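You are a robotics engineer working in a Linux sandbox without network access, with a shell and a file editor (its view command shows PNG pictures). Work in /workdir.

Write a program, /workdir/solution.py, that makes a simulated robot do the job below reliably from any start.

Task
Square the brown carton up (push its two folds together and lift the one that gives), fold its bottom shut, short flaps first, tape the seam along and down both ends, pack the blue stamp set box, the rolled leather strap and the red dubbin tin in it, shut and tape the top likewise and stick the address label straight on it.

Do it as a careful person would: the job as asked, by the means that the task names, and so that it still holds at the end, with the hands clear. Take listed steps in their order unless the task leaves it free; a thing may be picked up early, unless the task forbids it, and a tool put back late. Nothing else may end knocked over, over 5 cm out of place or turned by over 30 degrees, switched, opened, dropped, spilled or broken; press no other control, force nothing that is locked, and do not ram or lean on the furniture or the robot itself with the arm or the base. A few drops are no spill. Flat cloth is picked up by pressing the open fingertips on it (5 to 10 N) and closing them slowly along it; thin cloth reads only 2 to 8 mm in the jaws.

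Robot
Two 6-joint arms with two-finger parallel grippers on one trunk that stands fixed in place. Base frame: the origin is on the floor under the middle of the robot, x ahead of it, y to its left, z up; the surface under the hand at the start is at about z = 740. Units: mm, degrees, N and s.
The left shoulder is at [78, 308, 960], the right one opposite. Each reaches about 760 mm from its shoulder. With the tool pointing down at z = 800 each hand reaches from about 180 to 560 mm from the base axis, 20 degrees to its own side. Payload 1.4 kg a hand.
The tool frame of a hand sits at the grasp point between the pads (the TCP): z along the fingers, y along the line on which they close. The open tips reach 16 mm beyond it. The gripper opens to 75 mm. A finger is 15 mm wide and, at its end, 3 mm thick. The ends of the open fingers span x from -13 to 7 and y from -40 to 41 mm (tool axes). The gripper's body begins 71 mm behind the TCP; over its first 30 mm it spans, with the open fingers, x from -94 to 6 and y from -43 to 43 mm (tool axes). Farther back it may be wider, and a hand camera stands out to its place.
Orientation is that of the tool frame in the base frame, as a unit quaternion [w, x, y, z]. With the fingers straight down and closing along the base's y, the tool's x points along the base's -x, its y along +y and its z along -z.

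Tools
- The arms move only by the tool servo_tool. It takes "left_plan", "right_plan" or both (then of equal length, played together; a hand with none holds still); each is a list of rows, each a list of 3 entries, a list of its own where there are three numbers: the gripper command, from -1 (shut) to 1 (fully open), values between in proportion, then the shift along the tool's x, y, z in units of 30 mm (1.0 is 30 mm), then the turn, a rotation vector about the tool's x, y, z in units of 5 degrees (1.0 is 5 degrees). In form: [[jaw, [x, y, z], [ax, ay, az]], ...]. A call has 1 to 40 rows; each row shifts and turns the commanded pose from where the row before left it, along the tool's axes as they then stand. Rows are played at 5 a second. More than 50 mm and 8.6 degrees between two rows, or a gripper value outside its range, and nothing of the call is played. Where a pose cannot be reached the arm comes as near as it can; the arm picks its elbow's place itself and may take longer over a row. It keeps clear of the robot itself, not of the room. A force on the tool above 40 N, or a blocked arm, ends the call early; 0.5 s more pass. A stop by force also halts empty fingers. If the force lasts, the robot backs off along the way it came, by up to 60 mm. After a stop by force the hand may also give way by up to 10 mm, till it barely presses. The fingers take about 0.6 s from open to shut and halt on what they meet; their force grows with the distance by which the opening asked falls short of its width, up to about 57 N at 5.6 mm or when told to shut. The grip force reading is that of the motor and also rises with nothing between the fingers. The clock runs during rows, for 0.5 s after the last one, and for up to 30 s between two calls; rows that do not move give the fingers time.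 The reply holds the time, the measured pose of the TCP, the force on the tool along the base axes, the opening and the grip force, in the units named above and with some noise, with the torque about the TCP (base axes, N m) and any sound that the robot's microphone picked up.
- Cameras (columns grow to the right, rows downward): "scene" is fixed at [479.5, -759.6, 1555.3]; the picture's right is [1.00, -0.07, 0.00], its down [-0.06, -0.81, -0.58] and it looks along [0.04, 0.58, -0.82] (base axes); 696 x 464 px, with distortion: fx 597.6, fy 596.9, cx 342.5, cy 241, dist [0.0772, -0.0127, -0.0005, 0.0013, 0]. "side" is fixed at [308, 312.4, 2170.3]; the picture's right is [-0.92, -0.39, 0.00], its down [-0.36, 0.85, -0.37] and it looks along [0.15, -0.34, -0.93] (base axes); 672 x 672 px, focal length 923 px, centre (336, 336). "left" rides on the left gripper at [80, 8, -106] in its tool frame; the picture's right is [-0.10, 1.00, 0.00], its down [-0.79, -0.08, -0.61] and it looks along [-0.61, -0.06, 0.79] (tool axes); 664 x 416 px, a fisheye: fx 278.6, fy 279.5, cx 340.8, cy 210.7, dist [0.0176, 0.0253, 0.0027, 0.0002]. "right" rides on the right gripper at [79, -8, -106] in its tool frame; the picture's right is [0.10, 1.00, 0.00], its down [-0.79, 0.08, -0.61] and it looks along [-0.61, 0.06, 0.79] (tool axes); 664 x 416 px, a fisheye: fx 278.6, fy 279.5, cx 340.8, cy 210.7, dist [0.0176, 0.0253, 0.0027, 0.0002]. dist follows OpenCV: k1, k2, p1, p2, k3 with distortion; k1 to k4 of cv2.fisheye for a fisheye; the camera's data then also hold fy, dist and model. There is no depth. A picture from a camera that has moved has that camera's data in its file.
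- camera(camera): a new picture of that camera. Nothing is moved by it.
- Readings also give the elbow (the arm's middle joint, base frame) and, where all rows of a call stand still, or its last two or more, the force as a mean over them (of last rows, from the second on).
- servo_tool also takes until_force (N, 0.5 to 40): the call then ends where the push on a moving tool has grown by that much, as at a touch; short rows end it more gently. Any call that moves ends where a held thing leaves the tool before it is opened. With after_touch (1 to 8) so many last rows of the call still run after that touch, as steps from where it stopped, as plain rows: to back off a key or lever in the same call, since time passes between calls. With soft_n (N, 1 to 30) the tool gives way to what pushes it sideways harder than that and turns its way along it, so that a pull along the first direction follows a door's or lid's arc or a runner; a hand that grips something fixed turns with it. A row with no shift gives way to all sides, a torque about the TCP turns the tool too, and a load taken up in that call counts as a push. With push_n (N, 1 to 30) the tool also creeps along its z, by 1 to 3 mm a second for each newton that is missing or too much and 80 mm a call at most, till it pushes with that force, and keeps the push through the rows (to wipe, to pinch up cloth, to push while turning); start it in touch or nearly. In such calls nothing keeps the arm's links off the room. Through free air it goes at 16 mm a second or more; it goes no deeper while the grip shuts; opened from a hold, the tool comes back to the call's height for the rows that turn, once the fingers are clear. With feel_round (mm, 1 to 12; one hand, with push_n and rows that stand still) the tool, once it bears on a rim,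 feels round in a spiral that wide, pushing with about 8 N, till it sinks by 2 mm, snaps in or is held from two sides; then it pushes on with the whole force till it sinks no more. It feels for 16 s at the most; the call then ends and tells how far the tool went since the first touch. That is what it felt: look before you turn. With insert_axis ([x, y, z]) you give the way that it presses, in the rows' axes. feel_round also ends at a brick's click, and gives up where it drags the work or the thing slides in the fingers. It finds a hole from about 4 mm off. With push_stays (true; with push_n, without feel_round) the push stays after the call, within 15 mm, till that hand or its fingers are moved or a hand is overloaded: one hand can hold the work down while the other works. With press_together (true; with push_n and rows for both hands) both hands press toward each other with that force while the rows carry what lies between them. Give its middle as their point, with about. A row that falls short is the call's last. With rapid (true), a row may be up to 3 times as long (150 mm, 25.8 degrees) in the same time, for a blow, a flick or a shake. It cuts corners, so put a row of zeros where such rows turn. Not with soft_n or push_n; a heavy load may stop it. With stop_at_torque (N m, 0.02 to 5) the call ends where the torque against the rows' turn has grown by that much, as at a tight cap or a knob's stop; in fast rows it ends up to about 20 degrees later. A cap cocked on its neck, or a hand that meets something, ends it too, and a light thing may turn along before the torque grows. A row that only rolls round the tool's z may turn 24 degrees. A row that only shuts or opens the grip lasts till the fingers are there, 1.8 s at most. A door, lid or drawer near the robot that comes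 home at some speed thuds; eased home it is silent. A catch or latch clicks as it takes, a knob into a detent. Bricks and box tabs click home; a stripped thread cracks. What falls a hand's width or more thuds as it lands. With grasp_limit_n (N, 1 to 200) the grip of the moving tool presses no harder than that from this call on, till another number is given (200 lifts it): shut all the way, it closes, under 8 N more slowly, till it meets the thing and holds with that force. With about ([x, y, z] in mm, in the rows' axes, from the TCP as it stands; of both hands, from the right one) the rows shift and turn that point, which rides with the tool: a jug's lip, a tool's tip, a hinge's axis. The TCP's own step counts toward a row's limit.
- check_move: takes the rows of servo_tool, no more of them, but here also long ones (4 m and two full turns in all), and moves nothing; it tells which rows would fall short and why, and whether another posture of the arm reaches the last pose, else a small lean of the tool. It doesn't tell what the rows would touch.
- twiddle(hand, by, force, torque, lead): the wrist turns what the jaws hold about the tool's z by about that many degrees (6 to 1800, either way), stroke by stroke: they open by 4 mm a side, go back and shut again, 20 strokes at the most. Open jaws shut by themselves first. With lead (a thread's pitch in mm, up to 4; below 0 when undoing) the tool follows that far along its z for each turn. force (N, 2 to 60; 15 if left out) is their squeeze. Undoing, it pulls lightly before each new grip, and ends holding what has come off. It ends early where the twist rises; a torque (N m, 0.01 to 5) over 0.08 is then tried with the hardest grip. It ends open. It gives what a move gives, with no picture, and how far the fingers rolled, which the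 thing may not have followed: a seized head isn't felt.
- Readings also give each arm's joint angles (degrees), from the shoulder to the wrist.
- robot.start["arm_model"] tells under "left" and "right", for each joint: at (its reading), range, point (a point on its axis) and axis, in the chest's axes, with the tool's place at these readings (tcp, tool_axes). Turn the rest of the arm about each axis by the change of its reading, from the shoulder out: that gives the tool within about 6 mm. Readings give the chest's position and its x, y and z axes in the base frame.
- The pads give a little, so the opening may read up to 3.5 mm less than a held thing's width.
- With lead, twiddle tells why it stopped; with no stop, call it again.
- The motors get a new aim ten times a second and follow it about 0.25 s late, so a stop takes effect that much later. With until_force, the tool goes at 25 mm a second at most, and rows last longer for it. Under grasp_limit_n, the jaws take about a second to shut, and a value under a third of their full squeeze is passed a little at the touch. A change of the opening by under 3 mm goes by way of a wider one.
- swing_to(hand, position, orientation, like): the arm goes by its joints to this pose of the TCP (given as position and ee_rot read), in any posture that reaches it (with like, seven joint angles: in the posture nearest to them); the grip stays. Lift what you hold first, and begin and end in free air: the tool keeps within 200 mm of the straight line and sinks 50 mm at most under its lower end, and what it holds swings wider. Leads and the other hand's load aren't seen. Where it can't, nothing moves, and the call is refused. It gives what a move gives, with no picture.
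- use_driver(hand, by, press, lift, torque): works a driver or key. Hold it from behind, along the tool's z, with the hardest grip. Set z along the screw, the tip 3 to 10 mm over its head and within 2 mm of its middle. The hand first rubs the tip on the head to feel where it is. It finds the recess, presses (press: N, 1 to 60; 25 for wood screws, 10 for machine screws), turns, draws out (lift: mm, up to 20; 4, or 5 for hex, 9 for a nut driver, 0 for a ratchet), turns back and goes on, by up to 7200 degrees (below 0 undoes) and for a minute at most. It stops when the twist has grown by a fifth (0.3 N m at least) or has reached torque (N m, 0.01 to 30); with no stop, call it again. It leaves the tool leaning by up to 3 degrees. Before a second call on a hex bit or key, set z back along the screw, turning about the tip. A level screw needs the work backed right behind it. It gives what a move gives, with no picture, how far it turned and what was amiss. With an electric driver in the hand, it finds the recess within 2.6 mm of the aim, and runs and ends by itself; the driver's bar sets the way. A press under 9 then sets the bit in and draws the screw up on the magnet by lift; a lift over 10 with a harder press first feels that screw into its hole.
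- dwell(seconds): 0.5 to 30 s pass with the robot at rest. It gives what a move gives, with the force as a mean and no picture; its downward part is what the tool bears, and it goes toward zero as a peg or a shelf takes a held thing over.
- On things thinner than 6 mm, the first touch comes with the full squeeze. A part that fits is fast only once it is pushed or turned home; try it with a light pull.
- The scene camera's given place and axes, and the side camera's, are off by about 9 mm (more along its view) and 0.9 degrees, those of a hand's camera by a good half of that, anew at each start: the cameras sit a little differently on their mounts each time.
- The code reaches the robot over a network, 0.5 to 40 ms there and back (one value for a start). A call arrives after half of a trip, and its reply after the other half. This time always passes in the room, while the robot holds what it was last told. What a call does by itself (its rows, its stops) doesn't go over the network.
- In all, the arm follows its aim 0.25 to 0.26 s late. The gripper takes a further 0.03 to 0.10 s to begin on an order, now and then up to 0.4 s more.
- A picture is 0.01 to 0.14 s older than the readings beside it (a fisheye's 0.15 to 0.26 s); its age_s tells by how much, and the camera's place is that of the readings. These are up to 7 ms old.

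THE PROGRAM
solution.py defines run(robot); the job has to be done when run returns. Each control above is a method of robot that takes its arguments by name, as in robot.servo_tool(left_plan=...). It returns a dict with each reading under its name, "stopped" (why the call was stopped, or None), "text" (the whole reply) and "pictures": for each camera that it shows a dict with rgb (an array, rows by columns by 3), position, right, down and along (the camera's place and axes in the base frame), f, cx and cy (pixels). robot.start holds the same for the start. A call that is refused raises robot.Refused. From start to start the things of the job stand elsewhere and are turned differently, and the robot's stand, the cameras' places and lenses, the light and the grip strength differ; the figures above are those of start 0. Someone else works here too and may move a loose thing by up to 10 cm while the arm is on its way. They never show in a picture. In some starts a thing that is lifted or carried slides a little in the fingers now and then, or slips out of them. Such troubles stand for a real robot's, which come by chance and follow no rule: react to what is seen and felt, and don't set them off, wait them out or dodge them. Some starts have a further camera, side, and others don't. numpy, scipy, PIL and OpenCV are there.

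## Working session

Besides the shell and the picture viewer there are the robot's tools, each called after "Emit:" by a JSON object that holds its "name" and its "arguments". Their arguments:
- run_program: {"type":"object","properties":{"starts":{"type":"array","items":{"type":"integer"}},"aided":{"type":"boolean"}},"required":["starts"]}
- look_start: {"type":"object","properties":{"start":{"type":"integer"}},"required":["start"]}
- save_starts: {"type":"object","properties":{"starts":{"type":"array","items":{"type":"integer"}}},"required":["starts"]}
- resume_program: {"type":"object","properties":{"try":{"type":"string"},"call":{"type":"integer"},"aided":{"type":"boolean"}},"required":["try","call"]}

Start 0 reads:
time: 0.0
left_position: [282.6, 422.0, 978.9]
left_ee_rot: [-0.006, -0.003, 1.0, 0.001]
left_ft_force: [-0.5, 0.2, -0.6]
left_moment: [0.01, -0.02, 0.03]
left_width: 74.8
left_gripper_force: 0.1
left_joint angles: [-24.5, 5.1, 0.0, 99.6, 75.9, 90.4, -24.1]
left_elbow: [99.0, 316.4, 1223.6]
right_position: [287.6, -169.5, 984.4]
right_ee_rot: [0.001, -0.003, 1.0, 0.003]
right_ft_force: [0.3, -0.3, -0.4]
right_moment: [-0.01, -0.01, -0.01]
right_width: 75.0
right_gripper_force: 0.1
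right_joint angles: [25.5, 6.2, 0.0, 97.1, 76.5, 89.7, 25.1]
right_elbow: [105.3, -280.3, 1223.0]
chest position: [0.2, 0.1, 960.0]
chest axes: [[1.0, -0.0004, 0.0], [0.0004, 1.0, 0.0], [0.0, 0.0, 1.0]]
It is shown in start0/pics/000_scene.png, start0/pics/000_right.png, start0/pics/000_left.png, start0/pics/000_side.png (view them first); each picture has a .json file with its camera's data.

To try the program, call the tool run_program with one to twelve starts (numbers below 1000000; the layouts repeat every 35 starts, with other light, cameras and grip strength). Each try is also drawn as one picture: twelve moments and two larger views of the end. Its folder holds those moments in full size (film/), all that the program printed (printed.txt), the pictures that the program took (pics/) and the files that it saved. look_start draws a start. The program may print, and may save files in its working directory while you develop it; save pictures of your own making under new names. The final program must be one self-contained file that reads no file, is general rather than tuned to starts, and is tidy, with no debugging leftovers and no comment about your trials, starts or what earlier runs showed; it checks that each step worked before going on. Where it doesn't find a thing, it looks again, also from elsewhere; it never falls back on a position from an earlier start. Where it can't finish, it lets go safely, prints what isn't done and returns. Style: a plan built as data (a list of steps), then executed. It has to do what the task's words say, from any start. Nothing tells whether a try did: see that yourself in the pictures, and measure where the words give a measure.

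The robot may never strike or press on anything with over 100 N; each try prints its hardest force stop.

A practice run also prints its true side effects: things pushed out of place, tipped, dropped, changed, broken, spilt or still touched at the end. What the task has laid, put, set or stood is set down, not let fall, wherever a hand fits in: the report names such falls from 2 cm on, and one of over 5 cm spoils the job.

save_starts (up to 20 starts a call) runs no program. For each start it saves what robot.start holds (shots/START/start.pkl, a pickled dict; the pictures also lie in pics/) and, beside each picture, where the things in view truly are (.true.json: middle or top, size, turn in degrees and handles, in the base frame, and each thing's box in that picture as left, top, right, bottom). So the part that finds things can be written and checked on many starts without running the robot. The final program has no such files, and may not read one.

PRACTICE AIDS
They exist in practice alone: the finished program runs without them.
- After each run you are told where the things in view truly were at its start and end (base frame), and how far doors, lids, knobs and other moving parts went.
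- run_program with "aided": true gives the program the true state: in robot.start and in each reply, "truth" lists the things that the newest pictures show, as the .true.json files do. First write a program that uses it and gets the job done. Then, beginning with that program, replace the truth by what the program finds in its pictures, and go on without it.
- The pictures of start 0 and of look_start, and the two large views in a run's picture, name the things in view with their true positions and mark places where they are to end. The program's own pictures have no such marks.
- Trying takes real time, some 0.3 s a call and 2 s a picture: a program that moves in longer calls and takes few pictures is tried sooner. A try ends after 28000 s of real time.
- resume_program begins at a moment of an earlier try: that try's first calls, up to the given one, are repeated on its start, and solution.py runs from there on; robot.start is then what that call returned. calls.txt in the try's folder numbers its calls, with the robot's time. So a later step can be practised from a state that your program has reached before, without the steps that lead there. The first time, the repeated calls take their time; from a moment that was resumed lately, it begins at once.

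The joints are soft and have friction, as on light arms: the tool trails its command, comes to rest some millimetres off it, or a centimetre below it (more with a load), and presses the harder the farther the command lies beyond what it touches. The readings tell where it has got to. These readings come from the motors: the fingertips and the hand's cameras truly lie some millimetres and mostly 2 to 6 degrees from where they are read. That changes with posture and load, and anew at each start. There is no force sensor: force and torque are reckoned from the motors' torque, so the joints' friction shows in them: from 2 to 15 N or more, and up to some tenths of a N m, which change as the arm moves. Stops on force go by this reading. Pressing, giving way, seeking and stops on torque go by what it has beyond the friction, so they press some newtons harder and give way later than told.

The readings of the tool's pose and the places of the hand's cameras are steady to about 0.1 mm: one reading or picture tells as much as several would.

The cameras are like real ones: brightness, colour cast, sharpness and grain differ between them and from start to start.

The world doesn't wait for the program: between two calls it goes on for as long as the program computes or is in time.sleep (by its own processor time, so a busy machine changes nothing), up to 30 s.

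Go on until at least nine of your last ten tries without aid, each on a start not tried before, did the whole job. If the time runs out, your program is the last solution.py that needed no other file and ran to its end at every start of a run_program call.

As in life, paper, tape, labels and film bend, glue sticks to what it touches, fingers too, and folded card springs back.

```bash
cd /workdir; ls -laR . | head -50; nproc; free -g; python3 -c "import sys; print(sys.version)"; pip list 2>/dev/null
```

```text
.:
total 16
drwxr-xr-x  4 agent agent 4096 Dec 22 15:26 .
drwxr-xr-x 22 root  root  4096 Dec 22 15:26 ..
drwxr-xr-x  2 agent agent 4096 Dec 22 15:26 pics
drwxr-xr-x  3 agent agent 4096 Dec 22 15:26 start0

./pics:
total 8
drwxr-xr-x 2 agent agent 4096 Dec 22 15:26 .
drwxr-xr-x 4 agent agent 4096 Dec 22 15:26 ..

./start0:
total 12
drwxr-xr-x 3 agent agent 4096 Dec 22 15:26 .
drwxr-xr-x 4 agent agent 4096 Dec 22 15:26 ..
drwxr-xr-x 2 agent agent 4096 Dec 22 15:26 pics

./start0/pics:
total 1744
drwxr-xr-x 2 agent agent   4096 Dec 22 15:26 .
drwxr-xr-x 3 agent agent   4096 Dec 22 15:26 ..
-rw-r--r-- 1 agent agent    270 Jan  1  1970 000_left.json
-rw-r--r-- 1 agent agent 337219 Jan  1  1970 000_left.png
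-rw-r--r-- 1 agent agent    272 Jan  1  1970 000_right.json
-rw-r--r-- 1 agent agent 346802 Jan  1  1970 000_right.png
-rw-r--r-- 1 agent agent    276 Jan  1  1970 000_scene.json
-rw-r--r-- 1 agent agent 446397 Jan  1  1970 000_scene.png
-rw-r--r-- 1 agent agent    196 Jan  1  1970 000_side.json
-rw-r--r-- 1 agent agent 623900 Jan  1  1970 000_side.png
2
               total        used        free      shared  buff/cache   available
Mem:               3           0           3           0           0           3
Swap:              0           0           0
3.13.15 (main, Aug  5 2026, 12:25:43) [GCC 15.3.0]
```

View /workdir/start0/pics/000_scene.png

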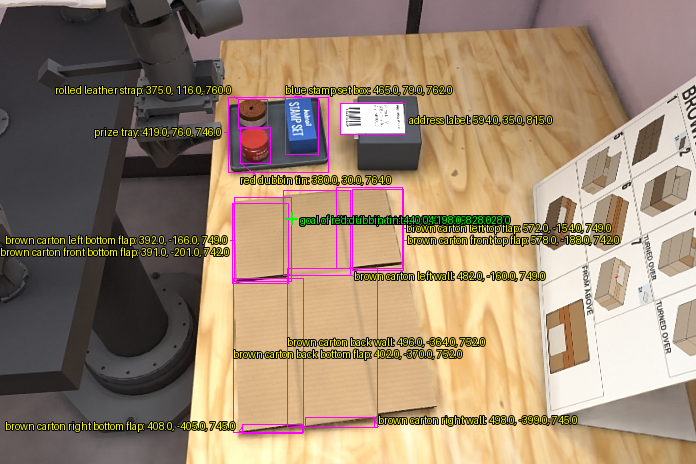

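View /workdir/start0/pics/000_side.png

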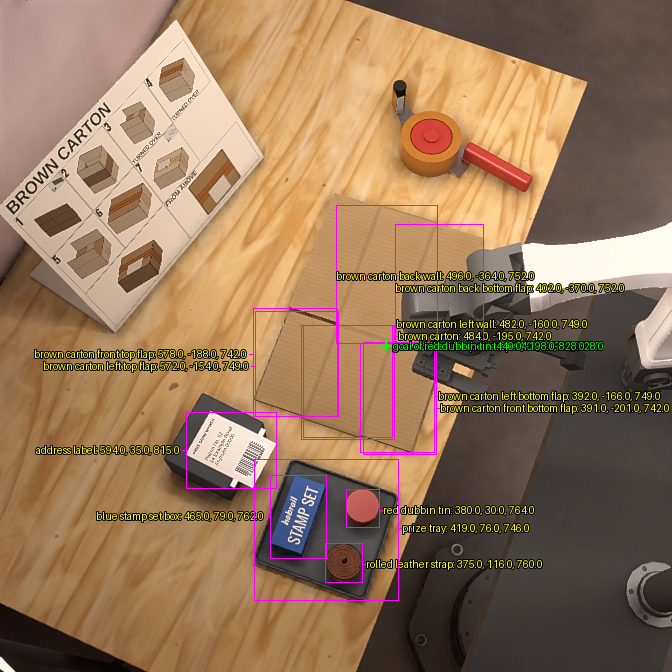

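View /workdir/start0/pics/000_left.png

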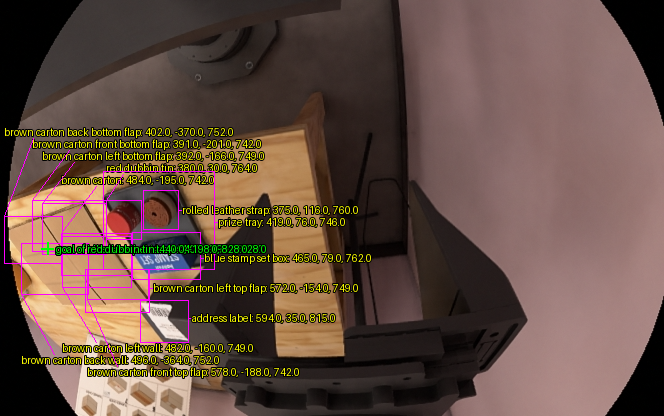

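View /workdir/start0/pics/000_right.png

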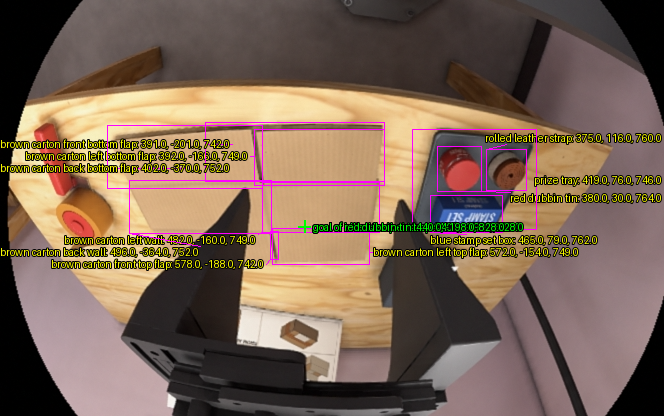

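Emit:
{"name": "save_starts", "arguments": {"starts": [0,1,2,3,4,5,6,7,8,9,10,11,12,13,14,15,16,17,18,19]}}

```text
shots/0: start.pkl, pics/000_scene.true.json, pics/000_right.true.json, pics/000_left.true.json, pics/000_side.true.json
shots/1: start.pkl, pics/000_scene.true.json, pics/000_right.true.json, pics/000_left.true.json, pics/000_side.true.json
shots/2: start.pkl, pics/000_scene.true.json, pics/000_right.true.json, pics/000_left.true.json, pics/000_side.true.json
shots/3: start.pkl, pics/000_scene.true.json, pics/000_right.true.json, pics/000_left.true.json, pics/000_side.true.json
shots/4: start.pkl, pics/000_scene.true.json, pics/000_right.true.json, pics/000_left.true.json, pics/000_side.true.json
shots/5: start.pkl, pics/000_scene.true.json, pics/000_right.true.json, pics/000_left.true.json, pics/000_side.true.json
shots/6: start.pkl, pics/000_scene.true.json, pics/000_right.true.json, pics/000_left.true.json, pics/000_side.true.json
shots/7: start.pkl, pics/000_scene.true.json, pics/000_right.true.json, pics/000_left.true.json, pics/000_side.true.json
shots/8: start.pkl, pics/000_scene.true.json, pics/000_right.true.json, pics/000_left.true.json, pics/000_side.true.json
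shots/9: start.pkl, pics/000_scene.true.json, pics/000_right.true.json, pics/000_left.true.json, pics/000_side.true.json
shots/10: start.pkl, pics/000_scene.true.json, pics/000_right.true.json, pics/000_left.true.json, pics/000_side.true.json
shots/11: start.pkl, pics/000_scene.true.json, pics/000_right.true.json, pics/000_left.true.json, pics/000_side.true.json
shots/12: start.pkl, pics/000_scene.true.json, pics/000_right.true.json, pics/000_left.true.json, pics/000_side.true.json
shots/13: start.pkl, pics/000_scene.true.json, pics/000_right.true.json, pics/000_left.true.json, pics/000_side.true.json
shots/14: start.pkl, pics/000_scene.true.json, pics/000_right.true.json, pics/000_left.true.json, pics/000_side.true.json
shots/15: start.pkl, pics/000_scene.true.json, pics/000_right.true.json, pics/000_left.true.json, pics/000_side.true.json
shots/16: start.pkl, pics/000_scene.true.json, pics/000_right.true.json, pics/000_left.true.json, pics/000_side.true.json
shots/17: start.pkl, pics/000_scene.true.json, pics/000_right.true.json, pics/000_left.true.json, pics/000_side.true.json
shots/18: start.pkl, pics/000_scene.true.json, pics/000_right.true.json, pics/000_left.true.json, pics/000_side.true.json
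shots/19: start.pkl, pics/000_scene.true.json, pics/000_right.true.json, pics/000_left.true.json, pics/000_side.true.json
```

```bash
cd /workdir; cat start0/pics/*.json; python3 -c "
import numpy, scipy, cv2, PIL
print(numpy.__version__, scipy.__version__, cv2.__version__, PIL.__version__)
import importlib
for m in ['matplotlib','torch','sklearn','skimage','numba']:
    try: importlib.import_module(m); print(m,'ok')
    except Exception as e: print(m,'no')
"; which gcc g++; df -h /workdir
```

```text
{"position": [205.1, 429.1, 1087.3], "right": [0.091, 0.9958, 0.0008], "down": [0.7952, -0.0731, 0.602], "along": [0.5996, -0.0542, -0.7985], "f": 278.6, "cx": 340.8, "cy": 210.7, "fy": 279.5, "dist": [0.0176, 0.0253, 0.0027, 0.0002], "model": "fisheye", "age_s": 0.177}{"position": [208.0, -178.0, 1090.5], "right": [-0.1035, 0.9946, 0.0063], "down": [0.7864, 0.0779, 0.6128], "along": [0.6089, 0.0684, -0.7902], "f": 278.6, "cx": 340.8, "cy": 210.7, "fy": 279.5, "dist": [0.0176, 0.0253, 0.0027, 0.0002], "model": "fisheye", "age_s": 0.203}{"position": [479.5, -759.6, 1555.3], "right": [0.9975, -0.0713, 0.0], "down": [-0.0582, -0.8135, -0.5786], "along": [0.0413, 0.5771, -0.8156], "f": 597.6, "cx": 342.5, "cy": 241.0, "fy": 596.9, "dist": [0.0772, -0.0127, -0.0005, 0.0013, 0], "model": "radial", "age_s": 0.018}{"position": [308.0, 312.4, 2170.3], "right": [-0.9201, -0.3916, 0.0], "down": [-0.3637, 0.8544, -0.371], "along": [0.1453, -0.3414, -0.9286], "f": 923.2, "cx": 336.0, "cy": 336.0, "age_s": 0.019}2.3.5 1.16.1 4.12.0 12.3.0
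matplotlib no
torch no
sklearn no
skimage no
numba no
Filesystem      Size  Used Avail Use% Mounted on
/dev/vda        252G  1.5G   80G   2% /which: no gcc in (/usr/local/sbin:/usr/local/bin:/usr/sbin:/usr/bin:/sbin:/bin)
which: no g++ in (/usr/local/sbin:/usr/local/bin:/usr/sbin:/usr/bin:/sbin:/bin)
```

Emit:
{"name": "save_starts", "arguments": {"starts": [20,21,22,23,24,25,26,27,28,29,30,31,32,33,34]}}

```text
shots/20: start.pkl, pics/000_scene.true.json, pics/000_right.true.json, pics/000_left.true.json, pics/000_side.true.json
shots/21: start.pkl, pics/000_scene.true.json, pics/000_right.true.json, pics/000_left.true.json, pics/000_side.true.json
shots/22: start.pkl, pics/000_scene.true.json, pics/000_right.true.json, pics/000_left.true.json, pics/000_side.true.json
shots/23: start.pkl, pics/000_scene.true.json, pics/000_right.true.json, pics/000_left.true.json, pics/000_side.true.json
shots/24: start.pkl, pics/000_scene.true.json, pics/000_right.true.json, pics/000_left.true.json, pics/000_side.true.json
shots/25: start.pkl, pics/000_scene.true.json, pics/000_right.true.json, pics/000_left.true.json, pics/000_side.true.json
shots/26: start.pkl, pics/000_scene.true.json, pics/000_right.true.json, pics/000_left.true.json, pics/000_side.true.json
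shots/27: start.pkl, pics/000_scene.true.json, pics/000_right.true.json, pics/000_left.true.json, pics/000_side.true.json
shots/28: start.pkl, pics/000_scene.true.json, pics/000_right.true.json, pics/000_left.true.json, pics/000_side.true.json
shots/29: start.pkl, pics/000_scene.true.json, pics/000_right.true.json, pics/000_left.true.json, pics/000_side.true.json
shots/30: start.pkl, pics/000_scene.true.json, pics/000_right.true.json, pics/000_left.true.json, pics/000_side.true.json
shots/31: start.pkl, pics/000_scene.true.json, pics/000_right.true.json, pics/000_left.true.json, pics/000_side.true.json
shots/32: start.pkl, pics/000_scene.true.json, pics/000_right.true.json, pics/000_left.true.json, pics/000_side.true.json
shots/33: start.pkl, pics/000_scene.true.json, pics/000_right.true.json, pics/000_left.true.json, pics/000_side.true.json
shots/34: start.pkl, pics/000_scene.true.json, pics/000_right.true.json, pics/000_left.true.json, pics/000_side.true.json
```

```bash
cd /workdir; ls shots/0/pics; python3 -c "
import pickle, json
d=pickle.load(open('shots/0/start.pkl','rb'))
for k,v in d.items():
    if k=='pictures':
        for c,p in v.items(): print(c,{a:(b if a!='rgb' else b.shape) for a,b in p.items()})
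    else: print(k,':',v)
for c in ['scene','side','right']:
    print(c)
    t=json.load(open(f'shots/0/pics/000_{c}.true.json'))
    if isinstance(t,list):
        for x in t: print(x)
    else: print(t)
"
```

```text
000_left.json
000_left.png
000_left.true.json
000_right.json
000_right.png
000_right.true.json
000_scene.json
000_scene.png
000_scene.true.json
000_side.json
000_side.png
000_side.true.json
stopped : None
text : time: 0.0
left_position: [282.6, 422.0, 978.9]
left_ee_rot: [-0.006, -0.003, 1.0, 0.001]
left_ft_force: [-0.5, 0.2, -0.6]
left_moment: [0.01, -0.02, 0.03]
left_width: 74.8
left_gripper_force: 0.1
left_joint angles: [-24.5, 5.1, 0.0, 99.6, 75.9, 90.4, -24.1]
left_elbow: [99.0, 316.4, 1223.6]
right_position: [287.6, -169.5, 984.4]
right_ee_rot: [0.001, -0.003, 1.0, 0.003]
right_ft_force: [0.3, -0.3, -0.4]
right_moment: [-0.01, -0.01, -0.01]
right_width: 75.0
right_gripper_force: 0.1
right_joint angles: [25.5, 6.2, 0.0, 97.1, 76.5, 89.7, 25.1]
right_elbow: [105.3, -280.3, 1223.0]
chest position: [0.2, 0.1, 960.0]
chest axes: [[1.0, -0.0004, 0.0], [0.0004, 1.0, 0.0], [0.0, 0.0, 1.0]]
time : 0.0
left_position : [282.6, 422.0, 978.9]
left_ee_rot : [-0.006, -0.003, 1.0, 0.001]
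left_ft_force : [-0.5, 0.2, -0.6]
left_moment : [0.01, -0.02, 0.03]
left_width : 74.8
left_gripper_force : 0.1
left_joint angles : [-24.5, 5.1, 0.0, 99.6, 75.9, 90.4, -24.1]
left_elbow : [99.0, 316.4, 1223.6]
right_position : [287.6, -169.5, 984.4]
right_ee_rot : [0.001, -0.003, 1.0, 0.003]
right_ft_force : [0.3, -0.3, -0.4]
right_moment : [-0.01, -0.01, -0.01]
right_width : 75.0
right_gripper_force : 0.1
right_joint angles : [25.5, 6.2, 0.0, 97.1, 76.5, 89.7, 25.1]
right_elbow : [105.3, -280.3, 1223.0]
chest position : [0.2, 0.1, 960.0]
chest axes : [[1.0, -0.0004, 0.0], [0.0004, 1.0, 0.0], [0.0, 0.0, 1.0]]
scene {'position': array([ 479.5, -759.6, 1555.3]), 'right': array([ 0.9975, -0.0713,  0.    ]), 'down': array([-0.0582, -0.8135, -0.5786]), 'along': array([ 0.0413,  0.5771, -0.8156]), 'f': 597.6, 'cx': 342.5, 'cy': 241.0, 'fy': 596.9, 'dist': array([ 0.0772, -0.0127, -0.0005,  0.0013,  0.    ]), 'model': 'radial', 'age_s': 0.018, 'rgb': (464, 696, 3)}
right {'position': array([ 208. , -178. , 1090.5]), 'right': array([-0.1035,  0.9946,  0.0063]), 'down': array([0.7864, 0.0779, 0.6128]), 'along': array([ 0.6089,  0.0684, -0.7902]), 'f': 278.6, 'cx': 340.8, 'cy': 210.7, 'fy': 279.5, 'dist': array([0.0176, 0.0253, 0.0027, 0.0002]), 'model': 'fisheye', 'age_s': 0.203, 'rgb': (416, 664, 3)}
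left {'position': array([ 205.1,  429.1, 1087.3]), 'right': array([9.100e-02, 9.958e-01, 8.000e-04]), 'down': array([ 0.7952, -0.0731,  0.602 ]), 'along': array([ 0.5996, -0.0542, -0.7985]), 'f': 278.6, 'cx': 340.8, 'cy': 210.7, 'fy': 279.5, 'dist': array([0.0176, 0.0253, 0.0027, 0.0002]), 'model': 'fisheye', 'age_s': 0.177, 'rgb': (416, 664, 3)}
side {'position': array([ 308. ,  312.4, 2170.3]), 'right': array([-0.9201, -0.3916,  0.    ]), 'down': array([-0.3637,  0.8544, -0.371 ]), 'along': array([ 0.1453, -0.3414, -0.9286]), 'f': 923.2, 'cx': 336.0, 'cy': 336.0, 'age_s': 0.019, 'rgb': (672, 672, 3)}
arm_model : {'left': {'at': [-24.5, 5.08, 0.0, 99.59, 75.87, 90.4, -24.05], 'range': [[-148.0, 173.0], [-88.0, 118.0], [0.0, 0.0], [2.0, 175.0], [-88.0, 88.0], [2.0, 178.0], [-118.0, 118.0]], 'point': [[60.0, 300.0, -40.9], [78.2, 308.3, 0.0], [78.2, 308.3, 0.0], [99.5, 318.0, 263.0], [329.0, 422.5, 259.0], [364.3, 438.7, 184.6], [327.9, 422.4, 149.7]], 'axis': [[0.0, 0.0, -1.0], [-0.4147, 0.91, 0.0], [0.0, 0.0, 0.0], [-0.4147, 0.91, 0.0], [-0.4147, 0.91, 0.0], [0.9099, 0.4147, -0.0093], [0.0114, -0.0025, 0.9999]], 'slides': [False, False, False, False, False, False, False], 'tcp': [282.4, 422.4, 19.2], 'tool_axes': [[-0.9999, -0.0078, 0.0114], [-0.0078, 1.0, 0.0026], [-0.0114, 0.0025, -0.9999]]}, 'right': {'at': [25.55, 6.19, 0.0, 97.06, 76.51, 89.69, 25.14], 'range': [[-148.0, 173.0], [-88.0, 118.0], [0.0, 0.0], [2.0, 175.0], [-88.0, 88.0], [2.0, 178.0], [-118.0, 118.0]], 'point': [[60.0, -300.0, -40.9], [78.0, -291.4, 0.0], [78.0, -291.4, 0.0], [103.7, -279.1, 262.5], [331.3, -170.3, 264.7], [367.2, -153.2, 190.9], [331.6, -169.9, 155.4]], 'axis': [[0.0, 0.0, 1.0], [-0.4313, 0.9022, 0.0], [0.0, 0.0, 0.0], [-0.4313, 0.9022, 0.0], [-0.4313, 0.9022, 0.0], [-0.9022, -0.4313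, -0.0042], [0.0015, 0.0067, -1.0]], 'slides': [False, False, False, False, False, False, False], 'tcp': [287.8, -169.4, 24.4], 'tool_axes': [[-1.0, -0.0072, -0.0015], [-0.0072, 1.0, 0.0067], [0.0015, 0.0067, -1.0]]}}
scene
{'time_s': 0.0, 'things': [{'name': 'brown carton', 'centre': [484.0, -195.0, 742.0], 'size': [240.0, 101.0, 4.0], 'yaw': -86.0, 'tilt': 0, 'foot_top_z': [740.0, 743.0]}, {'name': 'blue stamp set box', 'centre': [465.0, 79.0, 762.0], 'size': [110.0, 50.0, 36.0], 'yaw': -86.0, 'tilt': 0, 'foot_top_z': [744.0, 780.0], 'box': [285, 97, 318, 154]}, {'name': 'brown carton inside', 'top': [440.0, -198.0, 828.0], 'size': [228.0, 158.0], 'yaw': -86.0}, {'name': 'rolled leather strap', 'centre': [375.0, 116.0, 760.0], 'size': [52.0, 52.0, 32.0], 'yaw': -86.0, 'tilt': 0, 'foot_top_z': [744.0, 776.0], 'box': [238, 99, 267, 128]}, {'name': 'red dubbin tin', 'centre': [380.0, 30.0, 764.0], 'size': [51.0, 51.0, 40.0], 'yaw': -86.0, 'tilt': 0, 'foot_top_z': [744.0, 784.0], 'box': [240, 127, 270, 163]}, {'name': 'address label', 'centre': [594.0, 35.0, 815.0], 'size': [76.0, 114.0, 0.0], 'yaw': -93.0, 'tilt': 0, 'foot_top_z': [814.0, 816.0], 'box': [340, 103, 405, 134]}, {'name': 'brown carton left bottom flap', 'centre': [392.0, -166.0, 749.0], 'handles': [[360.0, -195.0, 750.0]], 'moves': 'turns', 'axis': [0.07, -1.0, 0.03], 'pivot': [435.0, -163.0, 749.0], 'now': 0.0, 'shut_open': [90.0, 0.0], 'box': [234, 197, 291, 281]}, {'name': 'brown carton front bottom flap', 'centre': [391.0, -201.0, 742.0], 'handles': [[354.0, -164.0, 742.0]], 'moves': 'turns', 'axis': [-0.07, 1.0, 0.0], 'pivot': [434.0, -198.0, 742.0], 'now': 0.0, 'shut_open': [90.0, 0.0], 'box': [232, 203, 288, 283]}, {'name': 'brown carton left wall', 'centre': [482.0, -160.0, 749.0], 'moves': 'turns',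 'axis': [-1.0, -0.07, 0.0], 'pivot': [488.0, -244.0, 750.0], 'now': 2.0, 'shut_open': [90.0, 0.0], 'box': [283, 190, 350, 275]}, {'name': 'brown carton back bottom flap', 'centre': [402.0, -370.0, 752.0], 'handles': [[370.0, -412.0, 752.0]], 'moves': 'turns', 'axis': [0.07, -1.0, 0.0], 'pivot': [445.0, -368.0, 752.0], 'now': 0.0, 'shut_open': [90.0, 0.0], 'box': [233, 278, 303, 432]}, {'name': 'brown carton right bottom flap', 'centre': [408.0, -405.0, 745.0], 'handles': [[372.0, -380.0, 744.0]], 'moves': 'turns', 'axis': [-0.07, 1.0, -0.03], 'pivot': [452.0, -402.0, 745.0], 'now': -0.0, 'shut_open': [90.0, 0.0], 'box': [242, 424, 302, 433]}, {'name': 'prize tray', 'centre': [419.0, 76.0, 746.0], 'size': [170.0, 180.0, 13.0], 'yaw': -86.0, 'tilt': 0, 'foot_top_z': [740.0, 753.0], 'box': [228, 97, 328, 172]}, {'name': 'brown carton left top flap', 'centre': [572.0, -154.0, 749.0], 'handles': [[607.0, -151.0, 749.0]], 'moves': 'turns', 'axis': [-0.07, 1.0, -0.03], 'pivot': [529.0, -157.0, 749.0], 'now': 0.0, 'shut_open': [90.0, 0.0], 'box': [336, 187, 402, 268]}, {'name': 'brown carton back wall', 'centre': [496.0, -364.0, 752.0], 'moves': 'turns', 'axis': [-1.0, -0.07, 0.0], 'pivot': [504.0, -484.0, 750.0], 'now': 178.0, 'shut_open': [90.0, 0.0], 'box': [287, 268, 377, 427]}, {'name': 'brown carton front top flap', 'centre': [578.0, -188.0, 742.0], 'handles': [[613.0, -186.0, 742.0]], 'moves': 'turns', 'axis': [0.07, -1.0, 0.0], 'pivot': [535.0, -191.0, 742.0], 'now': 0.0, 'shut_open': [90.0, 0.0], 'box': [352, 189, 403, 270]}, {'name': 'brown carton right wall', 'centre': [498.0, -399.0, 745.0], 'moves': 'turns', 'axis': [-1.0, -0.07, 0.0], 'pivot': [493.0, -314.0, 743.0], 'now': 2.0, 'shut_open': [90.0, 0.0], 'box': [305, 417, 374, 427]}]}
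side
{'time_s': 0.0, 'things': [{'name': 'brown carton', 'centre': [484.0, -195.0, 742.0], 'size': [240.0, 101.0, 4.0], 'yaw': -86.0, 'tilt': 0, 'foot_top_z': [740.0, 743.0], 'box': [301, 325, 394, 439]}, {'name': 'blue stamp set box', 'centre': [465.0, 79.0, 762.0], 'size': [110.0, 50.0, 36.0], 'yaw': -86.0, 'tilt': 0, 'foot_top_z': [744.0, 780.0], 'box': [270, 475, 326, 558]}, {'name': 'brown carton inside', 'top': [440.0, -198.0, 828.0], 'size': [228.0, 158.0], 'yaw': -86.0}, {'name': 'rolled leather strap', 'centre': [375.0, 116.0, 760.0], 'size': [52.0, 52.0, 32.0], 'yaw': -86.0, 'tilt': 0, 'foot_top_z': [744.0, 776.0], 'box': [325, 543, 362, 582]}, {'name': 'red dubbin tin', 'centre': [380.0, 30.0, 764.0], 'size': [51.0, 51.0, 40.0], 'yaw': -86.0, 'tilt': 0, 'foot_top_z': [744.0, 784.0], 'box': [346, 489, 379, 527]}, {'name': 'address label', 'centre': [594.0, 35.0, 815.0], 'size': [76.0, 114.0, 0.0], 'yaw': -93.0, 'tilt': 0, 'foot_top_z': [814.0, 816.0], 'box': [186, 412, 276, 488]}, {'name': 'brown carton left bottom flap', 'centre': [392.0, -166.0, 749.0], 'handles': [[360.0, -195.0, 750.0]], 'moves': 'turns', 'axis': [0.07, -1.0, 0.03], 'pivot': [435.0, -163.0, 749.0], 'now': 0.0, 'shut_open': [90.0, 0.0], 'box': [360, 343, 434, 452]}, {'name': 'brown carton front bottom flap', 'centre': [391.0, -201.0, 742.0], 'handles': [[354.0, -164.0, 742.0]], 'moves': 'turns', 'axis': [-0.07, 1.0, 0.0], 'pivot': [434.0, -198.0, 742.0], 'now': 0.0, 'shut_open': [90.0, 0.0], 'box': [363, 342, 436, 454]}, {'name': 'brown carton left wall', 'centre': [482.0, -160.0, 749.0], 'moves': 'turns', 'axis': [-1.0, -0.07, 0.0], 'pivot': [488.0, -244.0, 750.0], 'now': 2.0, 'shut_open': [90.0, 0.0], 'box': [303, 325, 392, 437]}, {'name': 'brown carton back bottom flap', 'centre': [402.0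, -370.0, 752.0], 'handles': [[370.0, -412.0, 752.0]], 'moves': 'turns', 'axis': [0.07, -1.0, 0.0], 'pivot': [445.0, -368.0, 752.0], 'now': 0.0, 'shut_open': [90.0, 0.0], 'box': [395, 224, 483, 349]}, {'name': 'brown carton right bottom flap', 'centre': [408.0, -405.0, 745.0], 'handles': [[372.0, -380.0, 744.0]], 'moves': 'turns', 'axis': [-0.07, 1.0, -0.03], 'pivot': [452.0, -402.0, 745.0], 'now': -0.0, 'shut_open': [90.0, 0.0]}, {'name': 'prize tray', 'centre': [419.0, 76.0, 746.0], 'size': [170.0, 180.0, 13.0], 'yaw': -86.0, 'tilt': 0, 'foot_top_z': [740.0, 753.0], 'box': [254, 459, 398, 600]}, {'name': 'brown carton left top flap', 'centre': [572.0, -154.0, 749.0], 'handles': [[607.0, -151.0, 749.0]], 'moves': 'turns', 'axis': [-0.07, 1.0, -0.03], 'pivot': [529.0, -157.0, 749.0], 'now': 0.0, 'shut_open': [90.0, 0.0], 'box': [255, 311, 338, 416]}, {'name': 'brown carton back wall', 'centre': [496.0, -364.0, 752.0], 'moves': 'turns', 'axis': [-1.0, -0.07, 0.0], 'pivot': [504.0, -484.0, 750.0], 'now': 178.0, 'shut_open': [90.0, 0.0], 'box': [336, 205, 437, 343]}, {'name': 'brown carton front top flap', 'centre': [578.0, -188.0, 742.0], 'handles': [[613.0, -186.0, 742.0]], 'moves': 'turns', 'axis': [0.07, -1.0, 0.0], 'pivot': [535.0, -191.0, 742.0], 'now': 0.0, 'shut_open': [90.0, 0.0], 'box': [253, 308, 337, 416]}, {'name': 'brown carton right wall', 'centre': [498.0, -399.0, 745.0], 'moves': 'turns', 'axis': [-1.0, -0.07, 0.0], 'pivot': [493.0, -314.0, 743.0], 'now': 2.0, 'shut_open': [90.0, 0.0]}]}
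right
{'time_s': 0.0, 'things': [{'name': 'brown carton', 'centre': [484.0, -195.0, 742.0], 'size': [240.0, 101.0, 4.0], 'yaw': -86.0, 'tilt': 0, 'foot_top_z': [740.0, 743.0]}, {'name': 'blue stamp set box', 'centre': [465.0, 79.0, 762.0], 'size': [110.0, 50.0, 36.0], 'yaw': -86.0, 'tilt': 0, 'foot_top_z': [744.0, 780.0], 'box': [430, 195, 502, 232]}, {'name': 'brown carton inside', 'top': [440.0, -198.0, 828.0], 'size': [228.0, 158.0], 'yaw': -86.0}, {'name': 'rolled leather strap', 'centre': [375.0, 116.0, 760.0], 'size': [52.0, 52.0, 32.0], 'yaw': -86.0, 'tilt': 0, 'foot_top_z': [744.0, 776.0], 'box': [486, 149, 526, 190]}, {'name': 'red dubbin tin', 'centre': [380.0, 30.0, 764.0], 'size': [51.0, 51.0, 40.0], 'yaw': -86.0, 'tilt': 0, 'foot_top_z': [744.0, 784.0], 'box': [437, 146, 481, 191]}, {'name': 'address label', 'centre': [594.0, 35.0, 815.0], 'size': [76.0, 114.0, 0.0], 'yaw': -93.0, 'tilt': 0, 'foot_top_z': [814.0, 816.0]}, {'name': 'brown carton left bottom flap', 'centre': [392.0, -166.0, 749.0], 'handles': [[360.0, -195.0, 750.0]], 'moves': 'turns', 'axis': [0.07, -1.0, 0.03], 'pivot': [435.0, -163.0, 749.0], 'now': 0.0, 'shut_open': [90.0, 0.0], 'box': [254, 129, 384, 185]}, {'name': 'brown carton front bottom flap', 'centre': [391.0, -201.0, 742.0], 'handles': [[354.0, -164.0, 742.0]], 'moves': 'turns', 'axis': [-0.07, 1.0, 0.0], 'pivot': [434.0, -198.0, 742.0], 'now': 0.0, 'shut_open': [90.0, 0.0], 'box': [205, 122, 384, 181]}, {'name': 'brown carton left wall', 'centre': [482.0, -160.0, 749.0], 'moves': 'turns', 'axis': [-1.0, -0.07, 0.0], 'pivot': [488.0, -244.0, 750.0], 'now': 2.0, 'shut_open': [90.0, 0.0], 'box': [262, 182, 379, 232]}, {'name': 'brown carton back bottom flap', 'centre': [402.0, -370.0, 752.0], 'handles': [[370.0, -412.0, 752.0]], 'moves':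 'turns', 'axis': [0.07, -1.0, 0.0], 'pivot': [445.0, -368.0, 752.0], 'now': 0.0, 'shut_open': [90.0, 0.0], 'box': [107, 125, 262, 188]}, {'name': 'brown carton right bottom flap', 'centre': [408.0, -405.0, 745.0], 'handles': [[372.0, -380.0, 744.0]], 'moves': 'turns', 'axis': [-0.07, 1.0, -0.03], 'pivot': [452.0, -402.0, 745.0], 'now': -0.0, 'shut_open': [90.0, 0.0]}, {'name': 'prize tray', 'centre': [419.0, 76.0, 746.0], 'size': [170.0, 180.0, 13.0], 'yaw': -86.0, 'tilt': 0, 'foot_top_z': [740.0, 753.0], 'box': [412, 129, 536, 229]}, {'name': 'brown carton left top flap', 'centre': [572.0, -154.0, 749.0], 'handles': [[607.0, -151.0, 749.0]], 'moves': 'turns', 'axis': [-0.07, 1.0, -0.03], 'pivot': [529.0, -157.0, 749.0], 'now': 0.0, 'shut_open': [90.0, 0.0], 'box': [272, 228, 369, 264]}, {'name': 'brown carton back wall', 'centre': [496.0, -364.0, 752.0], 'moves': 'turns', 'axis': [-1.0, -0.07, 0.0], 'pivot': [504.0, -484.0, 750.0], 'now': 178.0, 'shut_open': [90.0, 0.0], 'box': [129, 180, 271, 233]}, {'name': 'brown carton front top flap', 'centre': [578.0, -188.0, 742.0], 'handles': [[613.0, -186.0, 742.0]], 'moves': 'turns', 'axis': [0.07, -1.0, 0.0], 'pivot': [535.0, -191.0, 742.0], 'now': 0.0, 'shut_open': [90.0, 0.0], 'box': [270, 231, 278, 259]}, {'name': 'brown carton right wall', 'centre': [498.0, -399.0, 745.0], 'moves': 'turns', 'axis': [-1.0, -0.07, 0.0], 'pivot': [493.0, -314.0, 743.0], 'now': 2.0, 'shut_open': [90.0, 0.0]}]}
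```

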